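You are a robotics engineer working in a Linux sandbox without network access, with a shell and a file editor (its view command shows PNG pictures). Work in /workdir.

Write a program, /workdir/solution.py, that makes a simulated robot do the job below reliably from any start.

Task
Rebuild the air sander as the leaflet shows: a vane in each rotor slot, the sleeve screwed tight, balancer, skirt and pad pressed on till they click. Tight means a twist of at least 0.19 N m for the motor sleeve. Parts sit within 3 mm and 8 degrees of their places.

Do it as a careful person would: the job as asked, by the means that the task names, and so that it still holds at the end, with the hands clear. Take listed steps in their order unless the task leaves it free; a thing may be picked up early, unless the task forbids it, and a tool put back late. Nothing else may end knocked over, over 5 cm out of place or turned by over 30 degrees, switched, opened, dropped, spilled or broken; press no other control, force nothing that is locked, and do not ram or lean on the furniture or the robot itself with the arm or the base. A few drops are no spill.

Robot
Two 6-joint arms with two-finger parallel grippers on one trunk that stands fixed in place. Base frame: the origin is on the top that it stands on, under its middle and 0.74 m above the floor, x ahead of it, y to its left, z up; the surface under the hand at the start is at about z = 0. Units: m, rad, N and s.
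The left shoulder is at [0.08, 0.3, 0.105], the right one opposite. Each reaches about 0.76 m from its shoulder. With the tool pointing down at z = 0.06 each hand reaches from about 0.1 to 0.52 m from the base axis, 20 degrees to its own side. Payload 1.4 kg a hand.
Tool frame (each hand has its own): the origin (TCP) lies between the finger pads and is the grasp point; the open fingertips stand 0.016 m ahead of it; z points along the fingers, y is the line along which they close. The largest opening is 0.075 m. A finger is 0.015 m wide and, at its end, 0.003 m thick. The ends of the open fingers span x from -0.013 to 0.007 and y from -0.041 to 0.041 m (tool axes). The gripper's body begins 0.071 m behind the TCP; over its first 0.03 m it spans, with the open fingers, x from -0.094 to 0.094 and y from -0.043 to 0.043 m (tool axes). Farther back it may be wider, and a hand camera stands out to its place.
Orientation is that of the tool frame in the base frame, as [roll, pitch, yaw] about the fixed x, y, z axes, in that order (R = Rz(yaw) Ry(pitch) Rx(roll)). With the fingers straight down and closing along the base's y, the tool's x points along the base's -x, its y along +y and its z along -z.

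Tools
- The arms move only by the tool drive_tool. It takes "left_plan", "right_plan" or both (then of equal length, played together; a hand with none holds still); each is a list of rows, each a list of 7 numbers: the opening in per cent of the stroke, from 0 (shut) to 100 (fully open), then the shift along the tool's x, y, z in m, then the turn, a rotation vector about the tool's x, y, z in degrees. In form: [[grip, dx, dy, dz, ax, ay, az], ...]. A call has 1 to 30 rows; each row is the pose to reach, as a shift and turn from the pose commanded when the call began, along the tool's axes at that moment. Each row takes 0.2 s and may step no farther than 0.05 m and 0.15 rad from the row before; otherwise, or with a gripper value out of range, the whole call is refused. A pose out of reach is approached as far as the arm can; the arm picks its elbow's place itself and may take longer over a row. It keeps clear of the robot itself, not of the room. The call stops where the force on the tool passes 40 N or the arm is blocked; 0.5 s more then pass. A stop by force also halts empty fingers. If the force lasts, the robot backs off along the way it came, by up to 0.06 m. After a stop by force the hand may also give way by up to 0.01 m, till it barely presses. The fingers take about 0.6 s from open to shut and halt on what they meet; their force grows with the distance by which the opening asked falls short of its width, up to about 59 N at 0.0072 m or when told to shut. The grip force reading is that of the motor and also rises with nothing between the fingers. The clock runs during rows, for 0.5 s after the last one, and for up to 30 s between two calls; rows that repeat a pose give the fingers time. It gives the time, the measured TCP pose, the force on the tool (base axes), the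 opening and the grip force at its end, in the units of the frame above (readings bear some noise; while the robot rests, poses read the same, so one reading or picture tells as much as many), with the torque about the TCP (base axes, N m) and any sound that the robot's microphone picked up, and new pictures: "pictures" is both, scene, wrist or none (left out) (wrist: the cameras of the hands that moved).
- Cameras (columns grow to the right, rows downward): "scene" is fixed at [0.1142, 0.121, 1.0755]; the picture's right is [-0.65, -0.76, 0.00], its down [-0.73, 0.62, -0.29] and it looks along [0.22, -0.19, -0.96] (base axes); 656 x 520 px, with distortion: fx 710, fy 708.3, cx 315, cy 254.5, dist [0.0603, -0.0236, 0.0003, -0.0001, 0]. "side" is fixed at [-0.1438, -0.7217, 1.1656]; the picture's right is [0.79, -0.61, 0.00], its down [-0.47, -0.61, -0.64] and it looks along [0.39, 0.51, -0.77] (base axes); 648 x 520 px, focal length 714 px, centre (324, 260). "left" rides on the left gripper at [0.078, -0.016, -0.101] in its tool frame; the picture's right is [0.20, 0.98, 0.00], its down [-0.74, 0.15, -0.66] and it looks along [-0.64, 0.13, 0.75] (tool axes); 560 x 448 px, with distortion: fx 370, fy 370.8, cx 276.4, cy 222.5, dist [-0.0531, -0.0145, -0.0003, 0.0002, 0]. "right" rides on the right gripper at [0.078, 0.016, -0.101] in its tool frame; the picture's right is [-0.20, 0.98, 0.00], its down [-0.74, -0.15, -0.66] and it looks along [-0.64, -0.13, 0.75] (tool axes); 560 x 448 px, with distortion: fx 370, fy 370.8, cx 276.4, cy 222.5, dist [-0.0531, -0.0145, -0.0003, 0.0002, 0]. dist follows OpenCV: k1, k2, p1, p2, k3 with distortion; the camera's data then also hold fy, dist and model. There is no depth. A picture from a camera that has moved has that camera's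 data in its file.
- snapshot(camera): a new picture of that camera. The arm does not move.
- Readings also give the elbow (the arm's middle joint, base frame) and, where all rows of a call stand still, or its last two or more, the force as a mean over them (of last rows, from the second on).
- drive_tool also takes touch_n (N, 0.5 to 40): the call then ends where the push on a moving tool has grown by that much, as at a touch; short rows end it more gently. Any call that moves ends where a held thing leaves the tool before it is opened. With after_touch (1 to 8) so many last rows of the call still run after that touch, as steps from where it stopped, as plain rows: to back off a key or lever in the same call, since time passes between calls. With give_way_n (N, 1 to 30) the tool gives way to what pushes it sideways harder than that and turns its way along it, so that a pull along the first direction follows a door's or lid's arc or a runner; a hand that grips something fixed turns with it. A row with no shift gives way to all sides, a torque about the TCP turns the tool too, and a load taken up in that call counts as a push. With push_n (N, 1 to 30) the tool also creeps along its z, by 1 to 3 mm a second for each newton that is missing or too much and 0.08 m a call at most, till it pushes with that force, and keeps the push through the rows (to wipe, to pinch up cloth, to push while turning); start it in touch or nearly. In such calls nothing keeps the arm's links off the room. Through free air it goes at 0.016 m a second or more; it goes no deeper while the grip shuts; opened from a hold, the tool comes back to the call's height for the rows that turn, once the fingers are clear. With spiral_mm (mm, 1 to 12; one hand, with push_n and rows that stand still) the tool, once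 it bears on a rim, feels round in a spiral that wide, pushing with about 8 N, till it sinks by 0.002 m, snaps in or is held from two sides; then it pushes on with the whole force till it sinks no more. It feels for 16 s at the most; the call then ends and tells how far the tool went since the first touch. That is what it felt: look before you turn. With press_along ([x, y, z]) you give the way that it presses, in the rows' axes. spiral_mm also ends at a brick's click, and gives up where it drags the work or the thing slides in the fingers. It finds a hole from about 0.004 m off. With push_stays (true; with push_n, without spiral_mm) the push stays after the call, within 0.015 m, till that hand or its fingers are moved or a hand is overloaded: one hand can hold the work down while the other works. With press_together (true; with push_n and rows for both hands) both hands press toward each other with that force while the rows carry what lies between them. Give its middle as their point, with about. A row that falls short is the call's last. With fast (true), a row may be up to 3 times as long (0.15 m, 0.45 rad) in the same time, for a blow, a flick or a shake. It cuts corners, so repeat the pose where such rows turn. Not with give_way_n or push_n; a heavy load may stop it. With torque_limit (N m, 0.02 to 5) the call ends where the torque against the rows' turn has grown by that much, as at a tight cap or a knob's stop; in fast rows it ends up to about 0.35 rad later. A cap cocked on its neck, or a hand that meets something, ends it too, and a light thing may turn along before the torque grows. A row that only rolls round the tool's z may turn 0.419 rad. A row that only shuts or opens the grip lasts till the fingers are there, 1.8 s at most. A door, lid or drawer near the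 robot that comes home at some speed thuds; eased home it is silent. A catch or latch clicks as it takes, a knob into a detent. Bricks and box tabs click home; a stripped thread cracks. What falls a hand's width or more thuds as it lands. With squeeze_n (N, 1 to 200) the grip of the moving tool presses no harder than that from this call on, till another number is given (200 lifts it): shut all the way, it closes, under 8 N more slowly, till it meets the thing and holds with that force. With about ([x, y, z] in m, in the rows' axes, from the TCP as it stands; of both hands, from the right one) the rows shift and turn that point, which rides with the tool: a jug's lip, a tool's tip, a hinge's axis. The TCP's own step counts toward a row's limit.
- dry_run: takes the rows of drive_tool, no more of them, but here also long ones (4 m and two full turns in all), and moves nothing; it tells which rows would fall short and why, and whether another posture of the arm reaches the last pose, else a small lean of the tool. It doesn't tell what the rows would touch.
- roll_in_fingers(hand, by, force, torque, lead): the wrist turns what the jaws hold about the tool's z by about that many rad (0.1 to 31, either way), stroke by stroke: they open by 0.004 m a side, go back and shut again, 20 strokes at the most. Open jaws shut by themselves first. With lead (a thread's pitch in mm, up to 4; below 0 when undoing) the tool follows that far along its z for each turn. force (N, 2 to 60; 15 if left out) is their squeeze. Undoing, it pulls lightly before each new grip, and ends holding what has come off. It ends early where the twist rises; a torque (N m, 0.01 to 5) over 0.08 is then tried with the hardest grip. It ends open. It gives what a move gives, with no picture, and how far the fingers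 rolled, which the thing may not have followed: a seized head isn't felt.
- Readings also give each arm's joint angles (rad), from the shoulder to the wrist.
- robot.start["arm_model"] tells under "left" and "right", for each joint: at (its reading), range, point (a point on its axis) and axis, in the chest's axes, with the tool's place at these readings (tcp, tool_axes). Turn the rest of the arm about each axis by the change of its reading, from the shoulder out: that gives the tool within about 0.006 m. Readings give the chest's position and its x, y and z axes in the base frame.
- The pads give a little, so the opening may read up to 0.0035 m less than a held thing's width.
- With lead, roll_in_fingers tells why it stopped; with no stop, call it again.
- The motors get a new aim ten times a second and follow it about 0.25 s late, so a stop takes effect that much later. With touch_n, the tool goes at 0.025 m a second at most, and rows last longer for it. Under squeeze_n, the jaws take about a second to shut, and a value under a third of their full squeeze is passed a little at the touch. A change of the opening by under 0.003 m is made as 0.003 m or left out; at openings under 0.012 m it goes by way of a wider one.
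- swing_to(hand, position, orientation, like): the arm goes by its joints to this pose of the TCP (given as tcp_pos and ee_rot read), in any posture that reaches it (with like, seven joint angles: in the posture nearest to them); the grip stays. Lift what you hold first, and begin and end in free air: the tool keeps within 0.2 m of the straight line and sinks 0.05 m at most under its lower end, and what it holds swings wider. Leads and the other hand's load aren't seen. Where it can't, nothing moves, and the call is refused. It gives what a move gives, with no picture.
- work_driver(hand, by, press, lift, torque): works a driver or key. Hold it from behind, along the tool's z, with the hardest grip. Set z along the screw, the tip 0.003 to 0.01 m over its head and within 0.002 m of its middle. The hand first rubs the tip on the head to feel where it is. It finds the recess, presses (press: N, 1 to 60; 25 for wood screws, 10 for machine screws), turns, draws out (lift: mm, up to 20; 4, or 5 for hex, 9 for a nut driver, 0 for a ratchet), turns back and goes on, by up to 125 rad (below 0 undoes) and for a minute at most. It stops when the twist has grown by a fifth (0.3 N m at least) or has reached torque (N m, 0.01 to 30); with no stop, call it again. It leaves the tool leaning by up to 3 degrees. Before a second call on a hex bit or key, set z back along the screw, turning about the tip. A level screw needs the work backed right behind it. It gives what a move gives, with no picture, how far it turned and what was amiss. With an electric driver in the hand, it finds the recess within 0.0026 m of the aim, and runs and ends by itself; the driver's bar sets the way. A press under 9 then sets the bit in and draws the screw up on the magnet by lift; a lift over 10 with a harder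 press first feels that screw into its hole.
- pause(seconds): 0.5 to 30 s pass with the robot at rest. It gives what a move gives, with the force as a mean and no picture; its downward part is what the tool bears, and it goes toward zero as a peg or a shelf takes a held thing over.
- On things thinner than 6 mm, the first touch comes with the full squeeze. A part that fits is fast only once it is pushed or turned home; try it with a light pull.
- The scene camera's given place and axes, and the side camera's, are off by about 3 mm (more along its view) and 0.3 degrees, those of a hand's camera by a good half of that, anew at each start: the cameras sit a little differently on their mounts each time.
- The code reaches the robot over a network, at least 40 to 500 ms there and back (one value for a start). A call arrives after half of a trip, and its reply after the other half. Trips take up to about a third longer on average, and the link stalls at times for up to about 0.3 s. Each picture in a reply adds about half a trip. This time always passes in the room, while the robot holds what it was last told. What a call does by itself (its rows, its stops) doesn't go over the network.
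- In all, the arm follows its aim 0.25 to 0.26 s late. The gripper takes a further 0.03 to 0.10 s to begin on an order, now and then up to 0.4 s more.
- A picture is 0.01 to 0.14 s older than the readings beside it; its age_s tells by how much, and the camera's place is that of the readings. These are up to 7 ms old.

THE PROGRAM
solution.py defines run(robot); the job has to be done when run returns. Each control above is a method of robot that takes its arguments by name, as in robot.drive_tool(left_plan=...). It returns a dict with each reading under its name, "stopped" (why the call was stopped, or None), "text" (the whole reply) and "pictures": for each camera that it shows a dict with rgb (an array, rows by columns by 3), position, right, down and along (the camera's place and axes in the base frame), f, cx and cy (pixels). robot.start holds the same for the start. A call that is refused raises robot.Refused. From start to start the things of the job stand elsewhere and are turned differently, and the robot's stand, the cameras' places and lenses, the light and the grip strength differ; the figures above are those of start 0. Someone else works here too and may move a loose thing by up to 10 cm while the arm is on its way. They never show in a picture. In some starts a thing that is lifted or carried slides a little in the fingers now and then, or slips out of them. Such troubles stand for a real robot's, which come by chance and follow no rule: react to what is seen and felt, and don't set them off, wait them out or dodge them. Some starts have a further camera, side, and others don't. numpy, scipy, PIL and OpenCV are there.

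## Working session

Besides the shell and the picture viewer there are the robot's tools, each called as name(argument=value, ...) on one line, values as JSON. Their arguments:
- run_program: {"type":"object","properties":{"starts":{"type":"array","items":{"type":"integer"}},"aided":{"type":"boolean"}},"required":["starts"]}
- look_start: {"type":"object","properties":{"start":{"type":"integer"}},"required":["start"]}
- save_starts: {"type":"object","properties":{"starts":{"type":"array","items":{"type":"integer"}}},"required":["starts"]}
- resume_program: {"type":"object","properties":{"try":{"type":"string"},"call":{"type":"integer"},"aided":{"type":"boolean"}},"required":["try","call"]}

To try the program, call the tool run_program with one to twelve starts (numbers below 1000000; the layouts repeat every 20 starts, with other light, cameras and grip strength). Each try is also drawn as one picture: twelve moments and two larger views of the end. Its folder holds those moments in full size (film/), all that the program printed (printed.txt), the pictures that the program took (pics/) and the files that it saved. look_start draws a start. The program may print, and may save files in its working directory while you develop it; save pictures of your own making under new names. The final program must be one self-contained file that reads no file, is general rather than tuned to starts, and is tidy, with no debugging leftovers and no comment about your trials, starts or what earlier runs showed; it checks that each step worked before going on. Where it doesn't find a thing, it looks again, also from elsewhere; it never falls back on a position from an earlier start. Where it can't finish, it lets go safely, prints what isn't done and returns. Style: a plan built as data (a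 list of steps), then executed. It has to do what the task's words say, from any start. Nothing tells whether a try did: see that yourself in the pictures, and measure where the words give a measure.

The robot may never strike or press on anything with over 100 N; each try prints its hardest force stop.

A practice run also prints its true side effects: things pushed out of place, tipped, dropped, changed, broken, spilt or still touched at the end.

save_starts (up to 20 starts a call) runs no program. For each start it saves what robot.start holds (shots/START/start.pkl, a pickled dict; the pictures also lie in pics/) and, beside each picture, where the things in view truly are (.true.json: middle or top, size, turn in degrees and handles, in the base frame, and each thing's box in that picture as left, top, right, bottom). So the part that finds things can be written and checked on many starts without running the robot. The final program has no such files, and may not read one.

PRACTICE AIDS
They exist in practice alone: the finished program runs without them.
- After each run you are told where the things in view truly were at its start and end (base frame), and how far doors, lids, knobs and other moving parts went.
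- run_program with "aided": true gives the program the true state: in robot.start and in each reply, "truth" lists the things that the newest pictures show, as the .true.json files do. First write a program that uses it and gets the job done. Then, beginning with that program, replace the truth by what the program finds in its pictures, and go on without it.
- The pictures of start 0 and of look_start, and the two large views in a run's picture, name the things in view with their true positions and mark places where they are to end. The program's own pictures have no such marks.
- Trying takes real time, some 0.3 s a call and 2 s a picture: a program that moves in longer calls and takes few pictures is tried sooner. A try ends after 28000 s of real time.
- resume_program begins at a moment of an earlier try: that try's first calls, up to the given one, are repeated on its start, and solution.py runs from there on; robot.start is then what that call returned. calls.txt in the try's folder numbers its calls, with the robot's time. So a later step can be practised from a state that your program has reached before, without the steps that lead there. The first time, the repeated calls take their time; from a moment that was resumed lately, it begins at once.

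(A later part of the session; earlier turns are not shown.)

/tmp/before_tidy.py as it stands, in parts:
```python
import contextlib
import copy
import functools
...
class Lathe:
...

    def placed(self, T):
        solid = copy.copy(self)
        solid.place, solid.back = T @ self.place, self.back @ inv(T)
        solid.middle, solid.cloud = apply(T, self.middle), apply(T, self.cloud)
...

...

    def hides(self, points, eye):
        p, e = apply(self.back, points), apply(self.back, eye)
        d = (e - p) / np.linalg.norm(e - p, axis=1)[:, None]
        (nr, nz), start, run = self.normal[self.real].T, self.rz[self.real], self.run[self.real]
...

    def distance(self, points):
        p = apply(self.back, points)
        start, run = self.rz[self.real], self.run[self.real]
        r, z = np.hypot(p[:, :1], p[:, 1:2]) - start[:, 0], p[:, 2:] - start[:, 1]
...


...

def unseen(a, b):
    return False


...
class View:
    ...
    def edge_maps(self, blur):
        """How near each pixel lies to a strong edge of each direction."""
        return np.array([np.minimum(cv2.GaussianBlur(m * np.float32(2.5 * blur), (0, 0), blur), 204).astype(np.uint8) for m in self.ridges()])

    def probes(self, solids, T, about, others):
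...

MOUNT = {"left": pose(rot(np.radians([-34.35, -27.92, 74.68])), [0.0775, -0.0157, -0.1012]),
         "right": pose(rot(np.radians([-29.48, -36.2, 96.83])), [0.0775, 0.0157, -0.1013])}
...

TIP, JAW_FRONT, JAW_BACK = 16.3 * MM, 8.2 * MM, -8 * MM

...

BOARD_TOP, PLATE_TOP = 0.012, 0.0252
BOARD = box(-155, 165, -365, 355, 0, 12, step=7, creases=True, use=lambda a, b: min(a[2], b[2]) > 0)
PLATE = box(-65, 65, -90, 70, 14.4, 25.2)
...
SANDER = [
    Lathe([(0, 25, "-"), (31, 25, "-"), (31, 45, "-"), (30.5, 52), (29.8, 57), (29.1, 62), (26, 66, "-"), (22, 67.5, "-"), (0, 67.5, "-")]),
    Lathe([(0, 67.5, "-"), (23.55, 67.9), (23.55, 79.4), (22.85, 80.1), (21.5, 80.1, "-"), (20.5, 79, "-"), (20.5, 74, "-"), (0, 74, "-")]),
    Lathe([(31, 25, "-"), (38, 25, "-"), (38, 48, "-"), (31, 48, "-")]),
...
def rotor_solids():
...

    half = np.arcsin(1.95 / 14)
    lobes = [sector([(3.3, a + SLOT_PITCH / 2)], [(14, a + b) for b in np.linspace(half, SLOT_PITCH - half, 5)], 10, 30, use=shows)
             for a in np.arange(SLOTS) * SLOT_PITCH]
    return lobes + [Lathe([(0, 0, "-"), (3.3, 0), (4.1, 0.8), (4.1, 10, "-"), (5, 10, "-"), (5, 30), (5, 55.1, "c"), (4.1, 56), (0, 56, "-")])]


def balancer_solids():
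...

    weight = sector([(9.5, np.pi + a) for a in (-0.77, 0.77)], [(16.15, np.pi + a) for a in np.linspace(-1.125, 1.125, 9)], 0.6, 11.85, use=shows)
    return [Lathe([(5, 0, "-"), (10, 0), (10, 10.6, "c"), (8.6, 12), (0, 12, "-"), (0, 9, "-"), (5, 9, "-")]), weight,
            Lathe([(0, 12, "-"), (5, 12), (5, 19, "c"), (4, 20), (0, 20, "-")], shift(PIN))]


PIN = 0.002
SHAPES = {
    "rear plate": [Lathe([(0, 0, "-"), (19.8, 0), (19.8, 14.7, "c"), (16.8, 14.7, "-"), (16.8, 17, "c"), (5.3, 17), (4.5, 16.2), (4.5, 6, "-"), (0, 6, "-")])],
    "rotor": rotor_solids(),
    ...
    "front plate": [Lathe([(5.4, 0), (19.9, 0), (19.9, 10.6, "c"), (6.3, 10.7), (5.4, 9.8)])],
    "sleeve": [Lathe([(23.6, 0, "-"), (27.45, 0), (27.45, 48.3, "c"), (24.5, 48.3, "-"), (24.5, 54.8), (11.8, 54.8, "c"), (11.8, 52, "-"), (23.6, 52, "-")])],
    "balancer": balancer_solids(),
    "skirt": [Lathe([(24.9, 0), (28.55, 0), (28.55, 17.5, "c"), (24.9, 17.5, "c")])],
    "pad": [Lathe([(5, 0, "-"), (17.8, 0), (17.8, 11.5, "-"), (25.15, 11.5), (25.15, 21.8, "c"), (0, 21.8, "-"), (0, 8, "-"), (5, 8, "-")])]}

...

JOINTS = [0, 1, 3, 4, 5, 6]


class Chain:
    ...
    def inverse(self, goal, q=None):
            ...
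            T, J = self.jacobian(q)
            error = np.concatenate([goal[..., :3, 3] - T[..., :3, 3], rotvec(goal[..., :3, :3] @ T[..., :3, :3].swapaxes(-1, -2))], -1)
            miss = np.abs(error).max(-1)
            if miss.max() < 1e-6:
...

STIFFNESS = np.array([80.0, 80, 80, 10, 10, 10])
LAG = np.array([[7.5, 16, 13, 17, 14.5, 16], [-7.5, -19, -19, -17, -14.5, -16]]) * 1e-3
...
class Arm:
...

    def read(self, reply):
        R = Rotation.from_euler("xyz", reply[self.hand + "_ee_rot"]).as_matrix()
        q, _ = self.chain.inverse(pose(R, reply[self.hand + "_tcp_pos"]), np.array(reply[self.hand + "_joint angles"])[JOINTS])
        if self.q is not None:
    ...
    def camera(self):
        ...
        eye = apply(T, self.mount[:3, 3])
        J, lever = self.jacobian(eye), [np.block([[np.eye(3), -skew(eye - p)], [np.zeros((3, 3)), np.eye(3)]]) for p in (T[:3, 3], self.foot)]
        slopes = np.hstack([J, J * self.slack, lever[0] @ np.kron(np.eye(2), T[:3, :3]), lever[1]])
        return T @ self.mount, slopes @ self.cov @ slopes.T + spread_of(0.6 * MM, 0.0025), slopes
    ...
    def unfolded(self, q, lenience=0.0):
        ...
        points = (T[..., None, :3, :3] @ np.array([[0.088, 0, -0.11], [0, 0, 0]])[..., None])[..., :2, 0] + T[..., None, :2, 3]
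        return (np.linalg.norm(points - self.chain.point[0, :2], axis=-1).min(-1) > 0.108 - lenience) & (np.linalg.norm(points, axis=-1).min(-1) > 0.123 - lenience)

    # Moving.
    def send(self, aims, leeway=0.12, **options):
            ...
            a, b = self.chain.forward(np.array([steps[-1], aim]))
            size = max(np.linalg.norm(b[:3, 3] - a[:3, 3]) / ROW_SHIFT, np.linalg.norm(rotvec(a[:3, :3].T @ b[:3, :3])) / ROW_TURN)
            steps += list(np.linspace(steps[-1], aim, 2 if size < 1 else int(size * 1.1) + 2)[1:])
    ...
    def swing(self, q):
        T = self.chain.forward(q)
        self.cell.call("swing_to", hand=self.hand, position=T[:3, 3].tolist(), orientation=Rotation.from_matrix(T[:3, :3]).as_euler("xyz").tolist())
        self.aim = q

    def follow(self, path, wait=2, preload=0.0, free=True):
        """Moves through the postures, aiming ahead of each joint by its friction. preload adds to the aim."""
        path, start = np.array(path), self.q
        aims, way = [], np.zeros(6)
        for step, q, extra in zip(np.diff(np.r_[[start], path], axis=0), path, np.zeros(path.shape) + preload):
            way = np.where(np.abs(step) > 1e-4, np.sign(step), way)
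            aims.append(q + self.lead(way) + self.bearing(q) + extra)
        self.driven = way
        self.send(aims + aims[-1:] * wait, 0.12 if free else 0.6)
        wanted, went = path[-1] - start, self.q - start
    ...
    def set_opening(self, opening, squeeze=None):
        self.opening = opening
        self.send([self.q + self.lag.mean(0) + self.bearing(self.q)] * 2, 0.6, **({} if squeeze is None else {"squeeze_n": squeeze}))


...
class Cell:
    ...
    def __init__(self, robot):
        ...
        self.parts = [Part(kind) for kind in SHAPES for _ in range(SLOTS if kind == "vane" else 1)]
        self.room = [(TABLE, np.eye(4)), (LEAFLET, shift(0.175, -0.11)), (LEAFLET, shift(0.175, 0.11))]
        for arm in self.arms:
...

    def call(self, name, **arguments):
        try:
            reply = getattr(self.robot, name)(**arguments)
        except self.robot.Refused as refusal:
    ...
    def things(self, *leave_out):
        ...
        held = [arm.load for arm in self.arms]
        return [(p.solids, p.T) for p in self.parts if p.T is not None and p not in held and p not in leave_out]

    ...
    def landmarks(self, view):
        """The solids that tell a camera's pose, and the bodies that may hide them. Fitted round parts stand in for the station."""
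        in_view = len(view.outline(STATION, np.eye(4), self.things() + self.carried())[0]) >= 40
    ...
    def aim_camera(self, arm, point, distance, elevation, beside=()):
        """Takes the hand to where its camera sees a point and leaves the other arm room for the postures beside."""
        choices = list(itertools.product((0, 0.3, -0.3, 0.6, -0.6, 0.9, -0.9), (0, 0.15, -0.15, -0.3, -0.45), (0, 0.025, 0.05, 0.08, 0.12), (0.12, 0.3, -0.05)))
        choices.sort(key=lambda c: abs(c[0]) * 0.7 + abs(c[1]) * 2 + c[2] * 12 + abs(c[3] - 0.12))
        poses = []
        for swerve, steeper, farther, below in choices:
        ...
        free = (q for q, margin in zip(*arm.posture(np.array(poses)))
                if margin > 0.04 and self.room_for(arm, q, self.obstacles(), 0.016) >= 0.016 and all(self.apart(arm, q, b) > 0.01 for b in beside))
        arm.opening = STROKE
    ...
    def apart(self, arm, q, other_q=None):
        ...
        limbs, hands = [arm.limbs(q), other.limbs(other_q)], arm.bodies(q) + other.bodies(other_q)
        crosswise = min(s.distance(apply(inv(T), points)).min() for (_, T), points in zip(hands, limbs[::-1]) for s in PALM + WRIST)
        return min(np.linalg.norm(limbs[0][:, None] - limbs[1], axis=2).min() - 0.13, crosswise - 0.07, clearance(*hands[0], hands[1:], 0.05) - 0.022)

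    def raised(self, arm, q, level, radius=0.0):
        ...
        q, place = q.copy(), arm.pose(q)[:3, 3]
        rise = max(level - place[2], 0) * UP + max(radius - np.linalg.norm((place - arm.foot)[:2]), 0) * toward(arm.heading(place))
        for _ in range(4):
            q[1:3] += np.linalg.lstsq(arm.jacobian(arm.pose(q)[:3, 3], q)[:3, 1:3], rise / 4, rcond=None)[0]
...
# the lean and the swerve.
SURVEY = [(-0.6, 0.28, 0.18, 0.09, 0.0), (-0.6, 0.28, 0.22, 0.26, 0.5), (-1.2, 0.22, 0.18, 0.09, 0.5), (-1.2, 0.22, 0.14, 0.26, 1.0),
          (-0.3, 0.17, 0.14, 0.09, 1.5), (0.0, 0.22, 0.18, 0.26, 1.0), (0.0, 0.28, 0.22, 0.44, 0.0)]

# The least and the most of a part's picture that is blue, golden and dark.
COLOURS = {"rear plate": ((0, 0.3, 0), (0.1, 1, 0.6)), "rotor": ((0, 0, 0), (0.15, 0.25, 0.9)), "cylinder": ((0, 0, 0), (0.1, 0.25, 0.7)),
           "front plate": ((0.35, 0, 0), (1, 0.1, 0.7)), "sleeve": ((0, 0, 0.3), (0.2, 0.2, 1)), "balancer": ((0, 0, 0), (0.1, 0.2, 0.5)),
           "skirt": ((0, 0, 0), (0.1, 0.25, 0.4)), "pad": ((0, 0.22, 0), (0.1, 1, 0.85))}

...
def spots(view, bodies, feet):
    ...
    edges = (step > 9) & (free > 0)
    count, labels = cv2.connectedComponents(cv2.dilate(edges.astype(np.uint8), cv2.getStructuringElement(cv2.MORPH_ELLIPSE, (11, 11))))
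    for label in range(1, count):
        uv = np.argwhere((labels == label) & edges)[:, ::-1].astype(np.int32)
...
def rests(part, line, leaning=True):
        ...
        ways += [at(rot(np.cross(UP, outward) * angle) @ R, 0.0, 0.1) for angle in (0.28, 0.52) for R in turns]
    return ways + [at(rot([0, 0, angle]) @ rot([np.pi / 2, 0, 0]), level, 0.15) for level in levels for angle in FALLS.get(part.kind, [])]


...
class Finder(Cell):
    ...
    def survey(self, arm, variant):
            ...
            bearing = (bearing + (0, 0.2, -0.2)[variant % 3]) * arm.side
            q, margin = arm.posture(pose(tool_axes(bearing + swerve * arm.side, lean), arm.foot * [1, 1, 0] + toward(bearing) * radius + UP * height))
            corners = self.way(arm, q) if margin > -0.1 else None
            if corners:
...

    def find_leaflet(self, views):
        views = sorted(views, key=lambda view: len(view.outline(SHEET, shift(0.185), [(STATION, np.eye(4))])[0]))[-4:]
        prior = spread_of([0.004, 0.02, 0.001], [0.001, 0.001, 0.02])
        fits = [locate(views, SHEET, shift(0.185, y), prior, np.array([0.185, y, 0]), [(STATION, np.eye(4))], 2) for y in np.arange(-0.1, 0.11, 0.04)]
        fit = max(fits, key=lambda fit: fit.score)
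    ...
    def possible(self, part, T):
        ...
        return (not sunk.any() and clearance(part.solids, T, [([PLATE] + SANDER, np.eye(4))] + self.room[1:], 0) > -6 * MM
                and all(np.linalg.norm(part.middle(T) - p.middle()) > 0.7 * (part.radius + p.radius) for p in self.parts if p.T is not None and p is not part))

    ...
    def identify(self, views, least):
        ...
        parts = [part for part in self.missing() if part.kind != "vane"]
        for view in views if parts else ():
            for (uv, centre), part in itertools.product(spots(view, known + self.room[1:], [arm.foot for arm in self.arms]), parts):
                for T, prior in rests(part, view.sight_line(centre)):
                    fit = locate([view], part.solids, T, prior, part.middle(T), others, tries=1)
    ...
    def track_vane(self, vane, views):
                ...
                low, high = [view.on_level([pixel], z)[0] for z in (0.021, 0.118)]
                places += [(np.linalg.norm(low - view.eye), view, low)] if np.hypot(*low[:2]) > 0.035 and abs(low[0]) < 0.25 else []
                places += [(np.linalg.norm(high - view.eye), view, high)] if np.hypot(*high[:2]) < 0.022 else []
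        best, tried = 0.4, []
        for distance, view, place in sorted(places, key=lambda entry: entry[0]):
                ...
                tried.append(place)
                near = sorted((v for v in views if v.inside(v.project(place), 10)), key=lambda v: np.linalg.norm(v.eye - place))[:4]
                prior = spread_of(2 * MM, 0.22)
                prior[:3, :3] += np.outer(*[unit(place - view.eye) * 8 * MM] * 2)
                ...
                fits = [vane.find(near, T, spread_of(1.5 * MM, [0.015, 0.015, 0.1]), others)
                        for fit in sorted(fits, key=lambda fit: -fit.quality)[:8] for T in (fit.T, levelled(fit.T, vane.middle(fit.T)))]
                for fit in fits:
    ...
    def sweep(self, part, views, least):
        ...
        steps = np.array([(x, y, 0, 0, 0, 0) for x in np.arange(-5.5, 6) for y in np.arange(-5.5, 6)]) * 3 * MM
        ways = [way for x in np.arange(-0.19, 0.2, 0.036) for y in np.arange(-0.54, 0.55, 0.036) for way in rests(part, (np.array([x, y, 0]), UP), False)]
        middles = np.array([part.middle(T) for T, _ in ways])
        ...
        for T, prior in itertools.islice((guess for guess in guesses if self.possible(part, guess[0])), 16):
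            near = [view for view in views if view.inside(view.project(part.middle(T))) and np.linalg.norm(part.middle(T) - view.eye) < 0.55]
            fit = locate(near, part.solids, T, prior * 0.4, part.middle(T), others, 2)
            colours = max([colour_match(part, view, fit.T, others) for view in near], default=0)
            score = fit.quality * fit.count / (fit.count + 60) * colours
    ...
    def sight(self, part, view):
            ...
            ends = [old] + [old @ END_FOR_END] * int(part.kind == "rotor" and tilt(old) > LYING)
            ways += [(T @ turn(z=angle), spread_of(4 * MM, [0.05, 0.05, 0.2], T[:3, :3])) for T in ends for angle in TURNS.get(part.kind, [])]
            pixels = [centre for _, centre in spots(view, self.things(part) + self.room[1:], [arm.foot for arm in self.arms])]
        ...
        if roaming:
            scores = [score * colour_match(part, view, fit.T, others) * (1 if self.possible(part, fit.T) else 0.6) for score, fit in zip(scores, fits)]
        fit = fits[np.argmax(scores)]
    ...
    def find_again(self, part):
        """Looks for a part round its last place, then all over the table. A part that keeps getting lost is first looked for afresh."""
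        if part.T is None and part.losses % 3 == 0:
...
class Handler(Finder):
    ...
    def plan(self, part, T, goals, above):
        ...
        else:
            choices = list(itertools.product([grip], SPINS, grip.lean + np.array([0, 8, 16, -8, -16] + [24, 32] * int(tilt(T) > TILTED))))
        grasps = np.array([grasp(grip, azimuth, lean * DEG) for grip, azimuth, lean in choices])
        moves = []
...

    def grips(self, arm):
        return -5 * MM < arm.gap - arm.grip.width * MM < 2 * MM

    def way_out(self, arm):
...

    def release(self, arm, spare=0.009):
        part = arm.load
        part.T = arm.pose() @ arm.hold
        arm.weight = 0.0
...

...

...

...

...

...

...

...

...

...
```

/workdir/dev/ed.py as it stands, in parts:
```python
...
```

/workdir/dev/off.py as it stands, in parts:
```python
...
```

```bash
cd /workdir/dev; cp -r ../src /tmp/src_pretidy; cat > /tmp/tidy.py <<'E'
import sys; sys.path.insert(0,'/workdir/dev')
from ed import sub
def brk(f,a,b,indent):
    """break the line between a and b"""
    sub(f,a+' '+b,a+'\n'+' '*indent+b)
sub('a','import contextlib\n','''"""Rebuilds the air sander with two arms.

PLAN, at the end of this file, lists the steps; run() carries them out one after another.

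The arms are soft and their readings are a few millimetres off, so all is done by sight: models of the work station and of
the parts are fitted to the edges in the hands' pictures. One hand carries a part while the other watches it into its seat.
Each step ends with a look at its result; after a failure the hands back off, find the part anew and try again.
"""
import contextlib
''')
# b
sub('b','''        return np.array([np.minimum(cv2.GaussianBlur(m * np.float32(2.5 * blur), (0, 0), blur), 204).astype(np.uint8) for m in self.ridges()])
''','''        blurred = (cv2.GaussianBlur(ridge * np.float32(2.5 * blur), (0, 0), blur) for ridge in self.ridges())
        return np.array([np.minimum(image, 204).astype(np.uint8) for image in blurred])
''')
sub('b','''    def hides(self, points, eye):
        p, e =''','''    def hides(self, points, eye):
        """Which of the points the solid hides from the eye."""
        p, e =''')
sub('b','''    def distance(self, points):
        p = apply''','''    def distance(self, points):
        """How far the points lie outside the solid; negative inside."""
        p = apply''')
sub('b','''    def placed(self, T):
''','''    def placed(self, T):
        """The same solid, carried to a pose."""
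''')
sub('b','''def unseen(a, b):
''','''def unseen(a, b):
    """Picks no edge: for solids that only take up room."""
''')
# c
brk('c','(29.1, 62),','(26, 66, "-")',11)
brk('c','(22.85, 80.1),','(21.5, 80.1, "-")',11)
sub('c','''    lobes = [sector([(3.3, a + SLOT_PITCH / 2)], [(14, a + b) for b in np.linspace(half, SLOT_PITCH - half, 5)], 10, 30, use=shows)
''','''    arc = np.linspace(half, SLOT_PITCH - half, 5)
    lobes = [sector([(3.3, a + SLOT_PITCH / 2)], [(14, a + b) for b in arc], 10, 30, use=shows)
''')
sub('c','''    return lobes + [Lathe([(0, 0, "-"), (3.3, 0), (4.1, 0.8), (4.1, 10, "-"), (5, 10, "-"), (5, 30), (5, 55.1, "c"), (4.1, 56), (0, 56, "-")])]
''','''    shaft = Lathe([(0, 0, "-"), (3.3, 0), (4.1, 0.8), (4.1, 10, "-"), (5, 10, "-"),
                   (5, 30), (5, 55.1, "c"), (4.1, 56), (0, 56, "-")])
    return lobes + [shaft]
''')
sub('c','''    weight = sector([(9.5, np.pi + a) for a in (-0.77, 0.77)], [(16.15, np.pi + a) for a in np.linspace(-1.125, 1.125, 9)], 0.6, 11.85, use=shows)
''','''    arc = np.linspace(-1.125, 1.125, 9)
    weight = sector([(9.5, np.pi + a) for a in (-0.77, 0.77)], [(16.15, np.pi + a) for a in arc], 0.6, 11.85, use=shows)
''')
brk('c','(16.8, 17, "c"),','(5.3, 17)',26)
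brk('c','(24.5, 54.8),','(11.8, 54.8, "c")',22)
brk('c','(25.15, 21.8, "c"),','(0, 21.8, "-")',19)
sub('c','TIP, JAW_FRONT, JAW_BACK = 16.3 * MM, 8.2 * MM, -8 * MM','TIP, JAW_FRONT = 16.3 * MM, 8.2 * MM')
sub('c','BOARD_TOP, PLATE_TOP = 0.012, 0.0252\n','''# The station in its own frame, whose origin is on the table under the sander's axis.
BOARD_TOP = 0.012
''')
sub('c','MOUNT = {"left"','''# Each camera's pose in its tool frame, before find_mount corrects it.
MOUNT = {"left"''')
sub('c','PIN = 0.002\n','''# The parts, each standing on its own origin. PIN is how far the balancer's pin lies off its axis.
PIN = 0.002
''')
# d
sub('d','''            error = np.concatenate([goal[..., :3, 3] - T[..., :3, 3], rotvec(goal[..., :3, :3] @ T[..., :3, :3].swapaxes(-1, -2))], -1)
''','''            askew = rotvec(goal[..., :3, :3] @ T[..., :3, :3].swapaxes(-1, -2))
            error = np.concatenate([goal[..., :3, 3] - T[..., :3, 3], askew], -1)
''')
sub('d','JOINTS = [0, 1, 3, 4, 5, 6]\n','''# Which of the seven joint readings belong to joints that move.
JOINTS = [0, 1, 3, 4, 5, 6]
''')
# e
sub('e','STIFFNESS = np','''# For each joint: its stiffness (N m/rad), and in rad how far it trails its aim either way, its play and its scatter.
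STIFFNESS = np''')
sub('e','''        J, lever = self.jacobian(eye), [np.block([[np.eye(3), -skew(eye - p)], [np.zeros((3, 3)), np.eye(3)]]) for p in (T[:3, 3], self.foot)]
''','''        J = self.jacobian(eye)
        lever = [np.block([[np.eye(3), -skew(eye - p)], [np.zeros((3, 3)), np.eye(3)]]) for p in (T[:3, 3], self.foot)]
''')
sub('e','''        return (np.linalg.norm(points - self.chain.point[0, :2], axis=-1).min(-1) > 0.108 - lenience) & (np.linalg.norm(points, axis=-1).min(-1) > 0.123 - lenience)
''','''        to_base, to_trunk = [np.linalg.norm(points - centre, axis=-1).min(-1) for centre in (self.chain.point[0, :2], 0)]
        return (to_base > 0.108 - lenience) & (to_trunk > 0.123 - lenience)
''')
brk('e','/ ROW_SHIFT,','np.linalg.norm(rotvec',23)
sub('e','''        self.cell.call("swing_to", hand=self.hand, position=T[:3, 3].tolist(), orientation=Rotation.from_matrix(T[:3, :3]).as_euler("xyz").tolist())
''','''        angles = Rotation.from_matrix(T[:3, :3]).as_euler("xyz")
        self.cell.call("swing_to", hand=self.hand, position=T[:3, 3].tolist(), orientation=angles.tolist())
''')
sub('e','''        self.send([self.q + self.lag.mean(0) + self.bearing(self.q)] * 2, 0.6, **({} if squeeze is None else {"squeeze_n": squeeze}))
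''','''        options = {} if squeeze is None else {"squeeze_n": squeeze}
        self.send([self.q + self.lag.mean(0) + self.bearing(self.q)] * 2, 0.6, **options)
''')
sub('e','''    def follow(self, path, wait=2, preload=0.0, free=True):
        """Moves through the postures, aiming ahead of each joint by its friction. preload adds to the aim."""''','''    def follow(self, path, wait=2, free=True):
        """Moves through the postures, aiming ahead of each joint by its friction. Small steps in free air teach that friction."""''')
sub('e','for step, q, extra in zip(np.diff(np.r_[[start], path], axis=0), path, np.zeros(path.shape) + preload):','for step, q in zip(np.diff(np.r_[[start], path], axis=0), path):')
sub('e','self.bearing(q) + extra)','self.bearing(q))')
sub('e','''    def read(self, reply):
''','''    def read(self, reply):
        """Takes in a reply's readings and notes on which side of its play each joint rests."""
''')
# f
sub('f','''"""The solids that tell a camera's pose, and the bodies that may hide them. Fitted round parts stand in for the station."""''',
 '''"""The solids that tell a camera's pose, and what may hide them. Where the station is out of view, fitted parts serve."""''')
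sub('f','''        choices = list(itertools.product((0, 0.3, -0.3, 0.6, -0.6, 0.9, -0.9), (0, 0.15, -0.15, -0.3, -0.45), (0, 0.025, 0.05, 0.08, 0.12), (0.12, 0.3, -0.05)))
''','''        choices = list(itertools.product((0, 0.3, -0.3, 0.6, -0.6, 0.9, -0.9), (0, 0.15, -0.15, -0.3, -0.45),
                                         (0, 0.025, 0.05, 0.08, 0.12), (0.12, 0.3, -0.05)))
''')
brk('f','0.016) >= 0.016','and all(self.apart',16)
sub('f','''        crosswise = min(s.distance(apply(inv(T), points)).min() for (_, T), points in zip(hands, limbs[::-1]) for s in PALM + WRIST)
        return min(np.linalg.norm(limbs[0][:, None] - limbs[1], axis=2).min() - 0.13, crosswise - 0.07, clearance(*hands[0], hands[1:], 0.05) - 0.022)
''','''        limb_to_limb = np.linalg.norm(limbs[0][:, None] - limbs[1], axis=2).min()
        limb_to_hand = min(solid.distance(apply(inv(T), points)).min()
                           for (_, T), points in zip(hands, limbs[::-1]) for solid in PALM + WRIST)
        return min(limb_to_limb - 0.13, limb_to_hand - 0.07, clearance(*hands[0], hands[1:], 0.05) - 0.022)
''')
sub('f','''        rise = max(level - place[2], 0) * UP + max(radius - np.linalg.norm((place - arm.foot)[:2]), 0) * toward(arm.heading(place))
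''','''        outward = max(radius - np.linalg.norm((place - arm.foot)[:2]), 0)
        rise = max(level - place[2], 0) * UP + outward * toward(arm.heading(place))
''')
sub('f','''    def call(self, name, **arguments):
''','''    def call(self, name, **arguments):
        """Calls one of the robot's controls and takes in what it reads and hears."""
''')
sub('f','''        self.room = [(TABLE''','''        # Until the leaflet has been seen, the arms keep out of all the room in which it may stand.
        self.room = [(TABLE''')
# g
sub('g','''SURVEY = [(-0.6, 0.28, 0.18, 0.09, 0.0), (-0.6, 0.28, 0.22, 0.26, 0.5), (-1.2, 0.22, 0.18, 0.09, 0.5), (-1.2, 0.22, 0.14, 0.26, 1.0),
          (-0.3''','''SURVEY = [(-0.6, 0.28, 0.18, 0.09, 0.0), (-0.6, 0.28, 0.22, 0.26, 0.5),
          (-1.2, 0.22, 0.18, 0.09, 0.5), (-1.2, 0.22, 0.14, 0.26, 1.0),
          (-0.3''')
sub('g','''(0.15, 0.25, 0.9)), "cylinder": ((0, 0, 0), (0.1, 0.25, 0.7)),
           "front plate": ((0.35, 0, 0), (1, 0.1, 0.7)), "sleeve": ((0, 0, 0.3), (0.2, 0.2, 1)), "balancer"''','''(0.15, 0.25, 0.9)),
           "cylinder": ((0, 0, 0), (0.1, 0.25, 0.7)), "front plate": ((0.35, 0, 0), (1, 0.1, 0.7)),
           "sleeve": ((0, 0, 0.3), (0.2, 0.2, 1)), "balancer"''')
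sub('g','''    count, labels = cv2.connectedComponents(cv2.dilate(edges.astype(np.uint8), cv2.getStructuringElement(cv2.MORPH_ELLIPSE, (11, 11))))
''','''    disc = cv2.getStructuringElement(cv2.MORPH_ELLIPSE, (11, 11))
    count, labels = cv2.connectedComponents(cv2.dilate(edges.astype(np.uint8), disc))
''')
sub('g','''    return ways + [at(rot([0, 0, angle]) @ rot([np.pi / 2, 0, 0]), level, 0.15) for level in levels for angle in FALLS.get(part.kind, [])]
''','''    fallen = [rot([0, 0, angle]) @ rot([np.pi / 2, 0, 0]) for angle in FALLS.get(part.kind, [])]
    return ways + [at(R, level, 0.15) for level in levels for R in fallen]
''')
sub('g','''            q, margin = arm.posture(pose(tool_axes(bearing + swerve * arm.side, lean), arm.foot * [1, 1, 0] + toward(bearing) * radius + UP * height))
''','''            place = arm.foot * [1, 1, 0] + toward(bearing) * radius + UP * height
            q, margin = arm.posture(pose(tool_axes(bearing + swerve * arm.side, lean), place))
''')
brk('g','[(STATION, np.eye(4))], 2)','for y in np.arange(-0.1',16)
sub('g','''    def find_leaflet(self, views):
''','''    def find_leaflet(self, views):
        """Finds the leaflet's stand behind the board, which the arms have to keep clear of."""
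''')
brk('g','0.7 * (part.radius + p.radius)','for p in self.parts',24)
sub('g','''        for view in views if parts else ():
            for (uv, centre), part in itertools.product(spots(view, known + self.room[1:], [arm.foot for arm in self.arms]), parts):
''','''        feet = [arm.foot for arm in self.arms]
        for view in views if parts else ():
            for (uv, centre), part in itertools.product(spots(view, known + self.room[1:], feet), parts):
''')
sub('g','''                places += [(np.linalg.norm(low - view.eye), view, low)] if np.hypot(*low[:2]) > 0.035 and abs(low[0]) < 0.25 else []
                places += [(np.linalg.norm(high - view.eye), view, high)] if np.hypot(*high[:2]) < 0.022 else []
''','''                if np.hypot(*low[:2]) > 0.035 and abs(low[0]) < 0.25:
                    places.append((np.linalg.norm(low - view.eye), view, low))
                if np.hypot(*high[:2]) < 0.022:
                    places.append((np.linalg.norm(high - view.eye), view, high))
''')
sub('g','''                near = sorted((v for v in views if v.inside(v.project(place), 10)), key=lambda v: np.linalg.norm(v.eye - place))[:4]
''','''                showing = [other for other in views if other.inside(other.project(place), 10)]
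                near = sorted(showing, key=lambda other: np.linalg.norm(other.eye - place))[:4]
''')
brk('g','-fit.quality)[:8]','for T in (fit.T, lev',24)
brk('g','np.arange(-0.54, 0.55, 0.036)','for way in rests',16)
sub('g','''            near = [view for view in views if view.inside(view.project(part.middle(T))) and np.linalg.norm(part.middle(T) - view.eye) < 0.55]
            fit = locate(near, part.solids, T, prior * 0.4, part.middle(T), others, 2)
''','''            middle = part.middle(T)
            near = [view for view in views if view.inside(view.project(middle)) and np.linalg.norm(middle - view.eye) < 0.55]
            fit = locate(near, part.solids, T, prior * 0.4, middle, others, 2)
''')
brk('g','[0.05, 0.05, 0.2], T[:3, :3]))','for T in ends',21)
brk('g','else 0.6)','for score, fit in zip',22)
sub('g','"""Looks for a part round its last place, then all over the table. A part that keeps getting lost is first looked for afresh."""',
 '"""Looks for a part round its last place, then all over the table; there first, if it keeps getting lost."""')
# h
sub('h','''            choices = list(itertools.product([grip], SPINS, grip.lean + np.array([0, 8, 16, -8, -16] + [24, 32] * int(tilt(T) > TILTED))))
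''','''            leans = grip.lean + np.array([0, 8, 16, -8, -16] + [24, 32] * int(tilt(T) > TILTED))
            choices = list(itertools.product([grip], SPINS, leans))
''')
sub('h','''        bodies, wanted = [(STATION[1:], np.eye(4))] + self.room[1:] + self.things(part), np.hypot(part.radius, part.height / 2) + 0.018
''','''        bodies = [(STATION[1:], np.eye(4))] + self.room[1:] + self.things(part)
        wanted = np.hypot(part.radius, part.height / 2) + 0.018
''')
sub('h','''    def release(self, arm, spare=0.009):
''','''    def release(self, arm, spare=0.009):
        """Lets the load go and draws the hand back."""
''')
sub('h','''    def grips(self, arm):
''','''    def grips(self, arm):
        """Whether the jaws' gap suits the grip."""
''')
# i
sub('i','''            if off @ np.linalg.solve(spread, off) < 2.0 or not looks_left or not arm.settle(aim @ inv(arm.hold), aim[:3, 3], spread * 0.6, 1):
''','''            lined_up = off @ np.linalg.solve(spread, off) < 2.0
            if lined_up or not looks_left or not arm.settle(aim @ inv(arm.hold), aim[:3, 3], spread * 0.6, 1):
''')
sub('i','''        arm.follow(arm.posture(np.array([moved(arm.pose(), np.r_[0, 0, 0, 0, 0, a], rest[:3, 3]) for a in turns]), arm.q)[0], free=False)
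''','''        poses = np.array([moved(arm.pose(), np.r_[0, 0, 0, 0, 0, a], rest[:3, 3]) for a in turns])
        arm.follow(arm.posture(poses, arm.q)[0], free=False)
''')
brk('i','- 9 * sweep, arm, sweep)','for arm in self.arms for sweep',19)
sub('i','''                arm.follow(arm.posture(np.array([moved(start, np.r_[0, 0, a * THREAD_PITCH / (2 * np.pi), 0, 0, a], np.zeros(3)) for a in turns]))[0], free=False)
''','''                poses = np.array([shift(z=a * THREAD_PITCH / (2 * np.pi)) @ turn(z=a) @ start for a in turns])
                arm.follow(arm.posture(poses)[0], free=False)
''')
sub('i','SLEEVE_TIGHT, THREAD_PITCH, HOVER = 70.5 * MM, 1.5 * MM, 3.5 * MM\n','''# The level of the sleeve when it is screwed home, its thread's pitch, and the twist (N m) that it is given: well over
# the 0.19 asked for, since the joint's friction blurs the reading.
SLEEVE_HOME, THREAD_PITCH, TIGHT = 70.5 * MM, 1.5 * MM, 0.32

# How high a part waits over its fit, where a vane is let go over its seat, and the offsets tried if a part does not go in.
HOVER = 3.5 * MM
''')
sub('i','SLEEVE_TIGHT','SLEEVE_HOME')
sub('i','twist > 0.32','twist > TIGHT',2)
sub('i','''    def place(self, step):
''','''    def place(self, step):
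        """Puts a part on the sander, pressing it home where the step says so, and checks how it sits."""
''')
sub('i','''    def spin_rotor(self, angle):
''','''    def spin_rotor(self, angle):
        """Turns the rotor in its seat by the shaft."""
''')
sub('i','''    def turn_vanes_along(self):
''','''    def turn_vanes_along(self):
        """Notes that the fitted vanes have followed the rotor."""
''')
sub('i','''    def clear_hands(self):
''','''    def clear_hands(self):
        """Lays down what the hands still hold and parks them."""
''')
sub('i','''    def both(self, arm):
''','''    def both(self, arm):
        """Pictures from this hand and from the other."""
''')
sub('j','''    if builder.attempt(builder.clear_hands, tries=3):
        print("The hands could not be cleared.")
''','''    if builder.attempt(builder.clear_hands, tries=3):
        print("The hands could not be cleared.")
    elif not failure:
        print("The sander is rebuilt.")
''')
E
python3 /tmp/tidy.py && ./fin && grep -n '.\{131,\}' ../solution.py; diff /tmp/before_tidy.py ../solution.py | wc -l
```

```text
0
2013 solution.py
312
```

```bash
cd /workdir/dev; export OMP_NUM_THREADS=1 OPENBLAS_NUM_THREADS=1; cat > chk.py <<'E'
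import symtable,builtins,importlib.util
src=open('/workdir/solution.py').read(); spec=importlib.util.spec_from_file_location('s','/workdir/solution.py'); m=importlib.util.module_from_spec(spec); spec.loader.exec_module(m)
def walk(t):
    for s in t.get_symbols():
        if s.is_global() and s.is_referenced() and not hasattr(m,s.get_name()) and not hasattr(builtins,s.get_name()): print('undefined',s.get_name(),'in',t.get_name())
    for c in t.get_children(): walk(c)
walk(symtable.symtable(src,'s','exec')); print('checked')
E
python3 chk.py; cat > d20.py <<'E'
"""kinematic smoke test: an ideal arm, recorded pictures are not used"""
from det import *
cell,M=state(30,116,701); rep=dict(cell.robot.start); calls=[]
class R:
    start=cell.robot.start
    class Refused(Exception): pass
cell.robot=R
def call(name,**k):
    calls.append(name); return dict(stopped=None)
cell.call=call
for a in cell.arms:
    def send(aims,leeway=.12,a=a,orig=a.send,**o):
        orig(aims,9,**o); a.q=a.aim-a.lead(a.driven)
    a.send=send
a,b=cell.arms
cell.aim_camera(a,UP*.14,.2,.5); print(a.pose()[:3,3],cell.apart(a,a.q)); cell.park(a); a.swing(a.q); a.set_opening(.05,200); a.set_opening(.07)
p=cell.part('pad'); print(cell.plan(p,p.T,cell.seats(PLAN[-1]),.018).cost,len(next(cell.free_rests(p,p.T))),cell.stopover(p,cell.seats(PLAN[-1]),.018).cost)
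cell,M=state(30,108,min(more(30,108)['states'])); V=[]
for l in looks(30,108)[:16]:
    v=view(l); v.screens+=[(jaws(75,2.)+PALM+WRIST,l['other'][0])]; V.append(v)
cell.survey=lambda arm,variant: V[:8] if arm is cell.arms[0] else V[8:]
cell.room[1:]=[(LEAFLET,shift(.175,-.11)),(LEAFLET,shift(.175,.11))]
cell.parts=[Part(p.kind) for p in cell.parts]; cell.find_parts(); print([p.kind for p in cell.missing()])
v=cell.part('vane'); v.lose(); cell.track_vane(v,V)
E
python3 d20.py 2>&1 | grep -v " fit \|step "; ./fin
```

```text
undefined k in top
undefined x in top
undefined z in top
undefined y in top
undefined d in top
undefined side in top
undefined width in top
undefined floor in top
undefined ahead in top
undefined lean in top
checked
[-0.05  0.03  0.18] 0.028000000000000004
4.3273128341446565 12 10.752040867376905
leaflet 0.92 [178.85  -4.82   1.68]
found sleeve 0.78 [  31.1  -175.42   12.06] tilt 0.13
found front plate 0.74 [ -94.87 -146.29   11.82] tilt 1.17
found skirt 0.71 [  67.28 -423.46    0.23] tilt 0.4
found rear plate 0.65 [-111.15   42.19   12.25] tilt 1.2
found pad 0.6 [  98.49 -335.42   11.97] tilt 0.54
found balancer 0.56 [ -34.94 -345.17   11.57] tilt 0.64
found cylinder 0.44 [ 10.18 353.32   8.61] tilt 4.78
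swept rotor 0.56 [141.66 160.32  11.62]
[]
tracked 2 0.7 (array([105.62, 143.09,  21.75]), array([89.91, 86.69,  3.31]))
0
2013 solution.py
```

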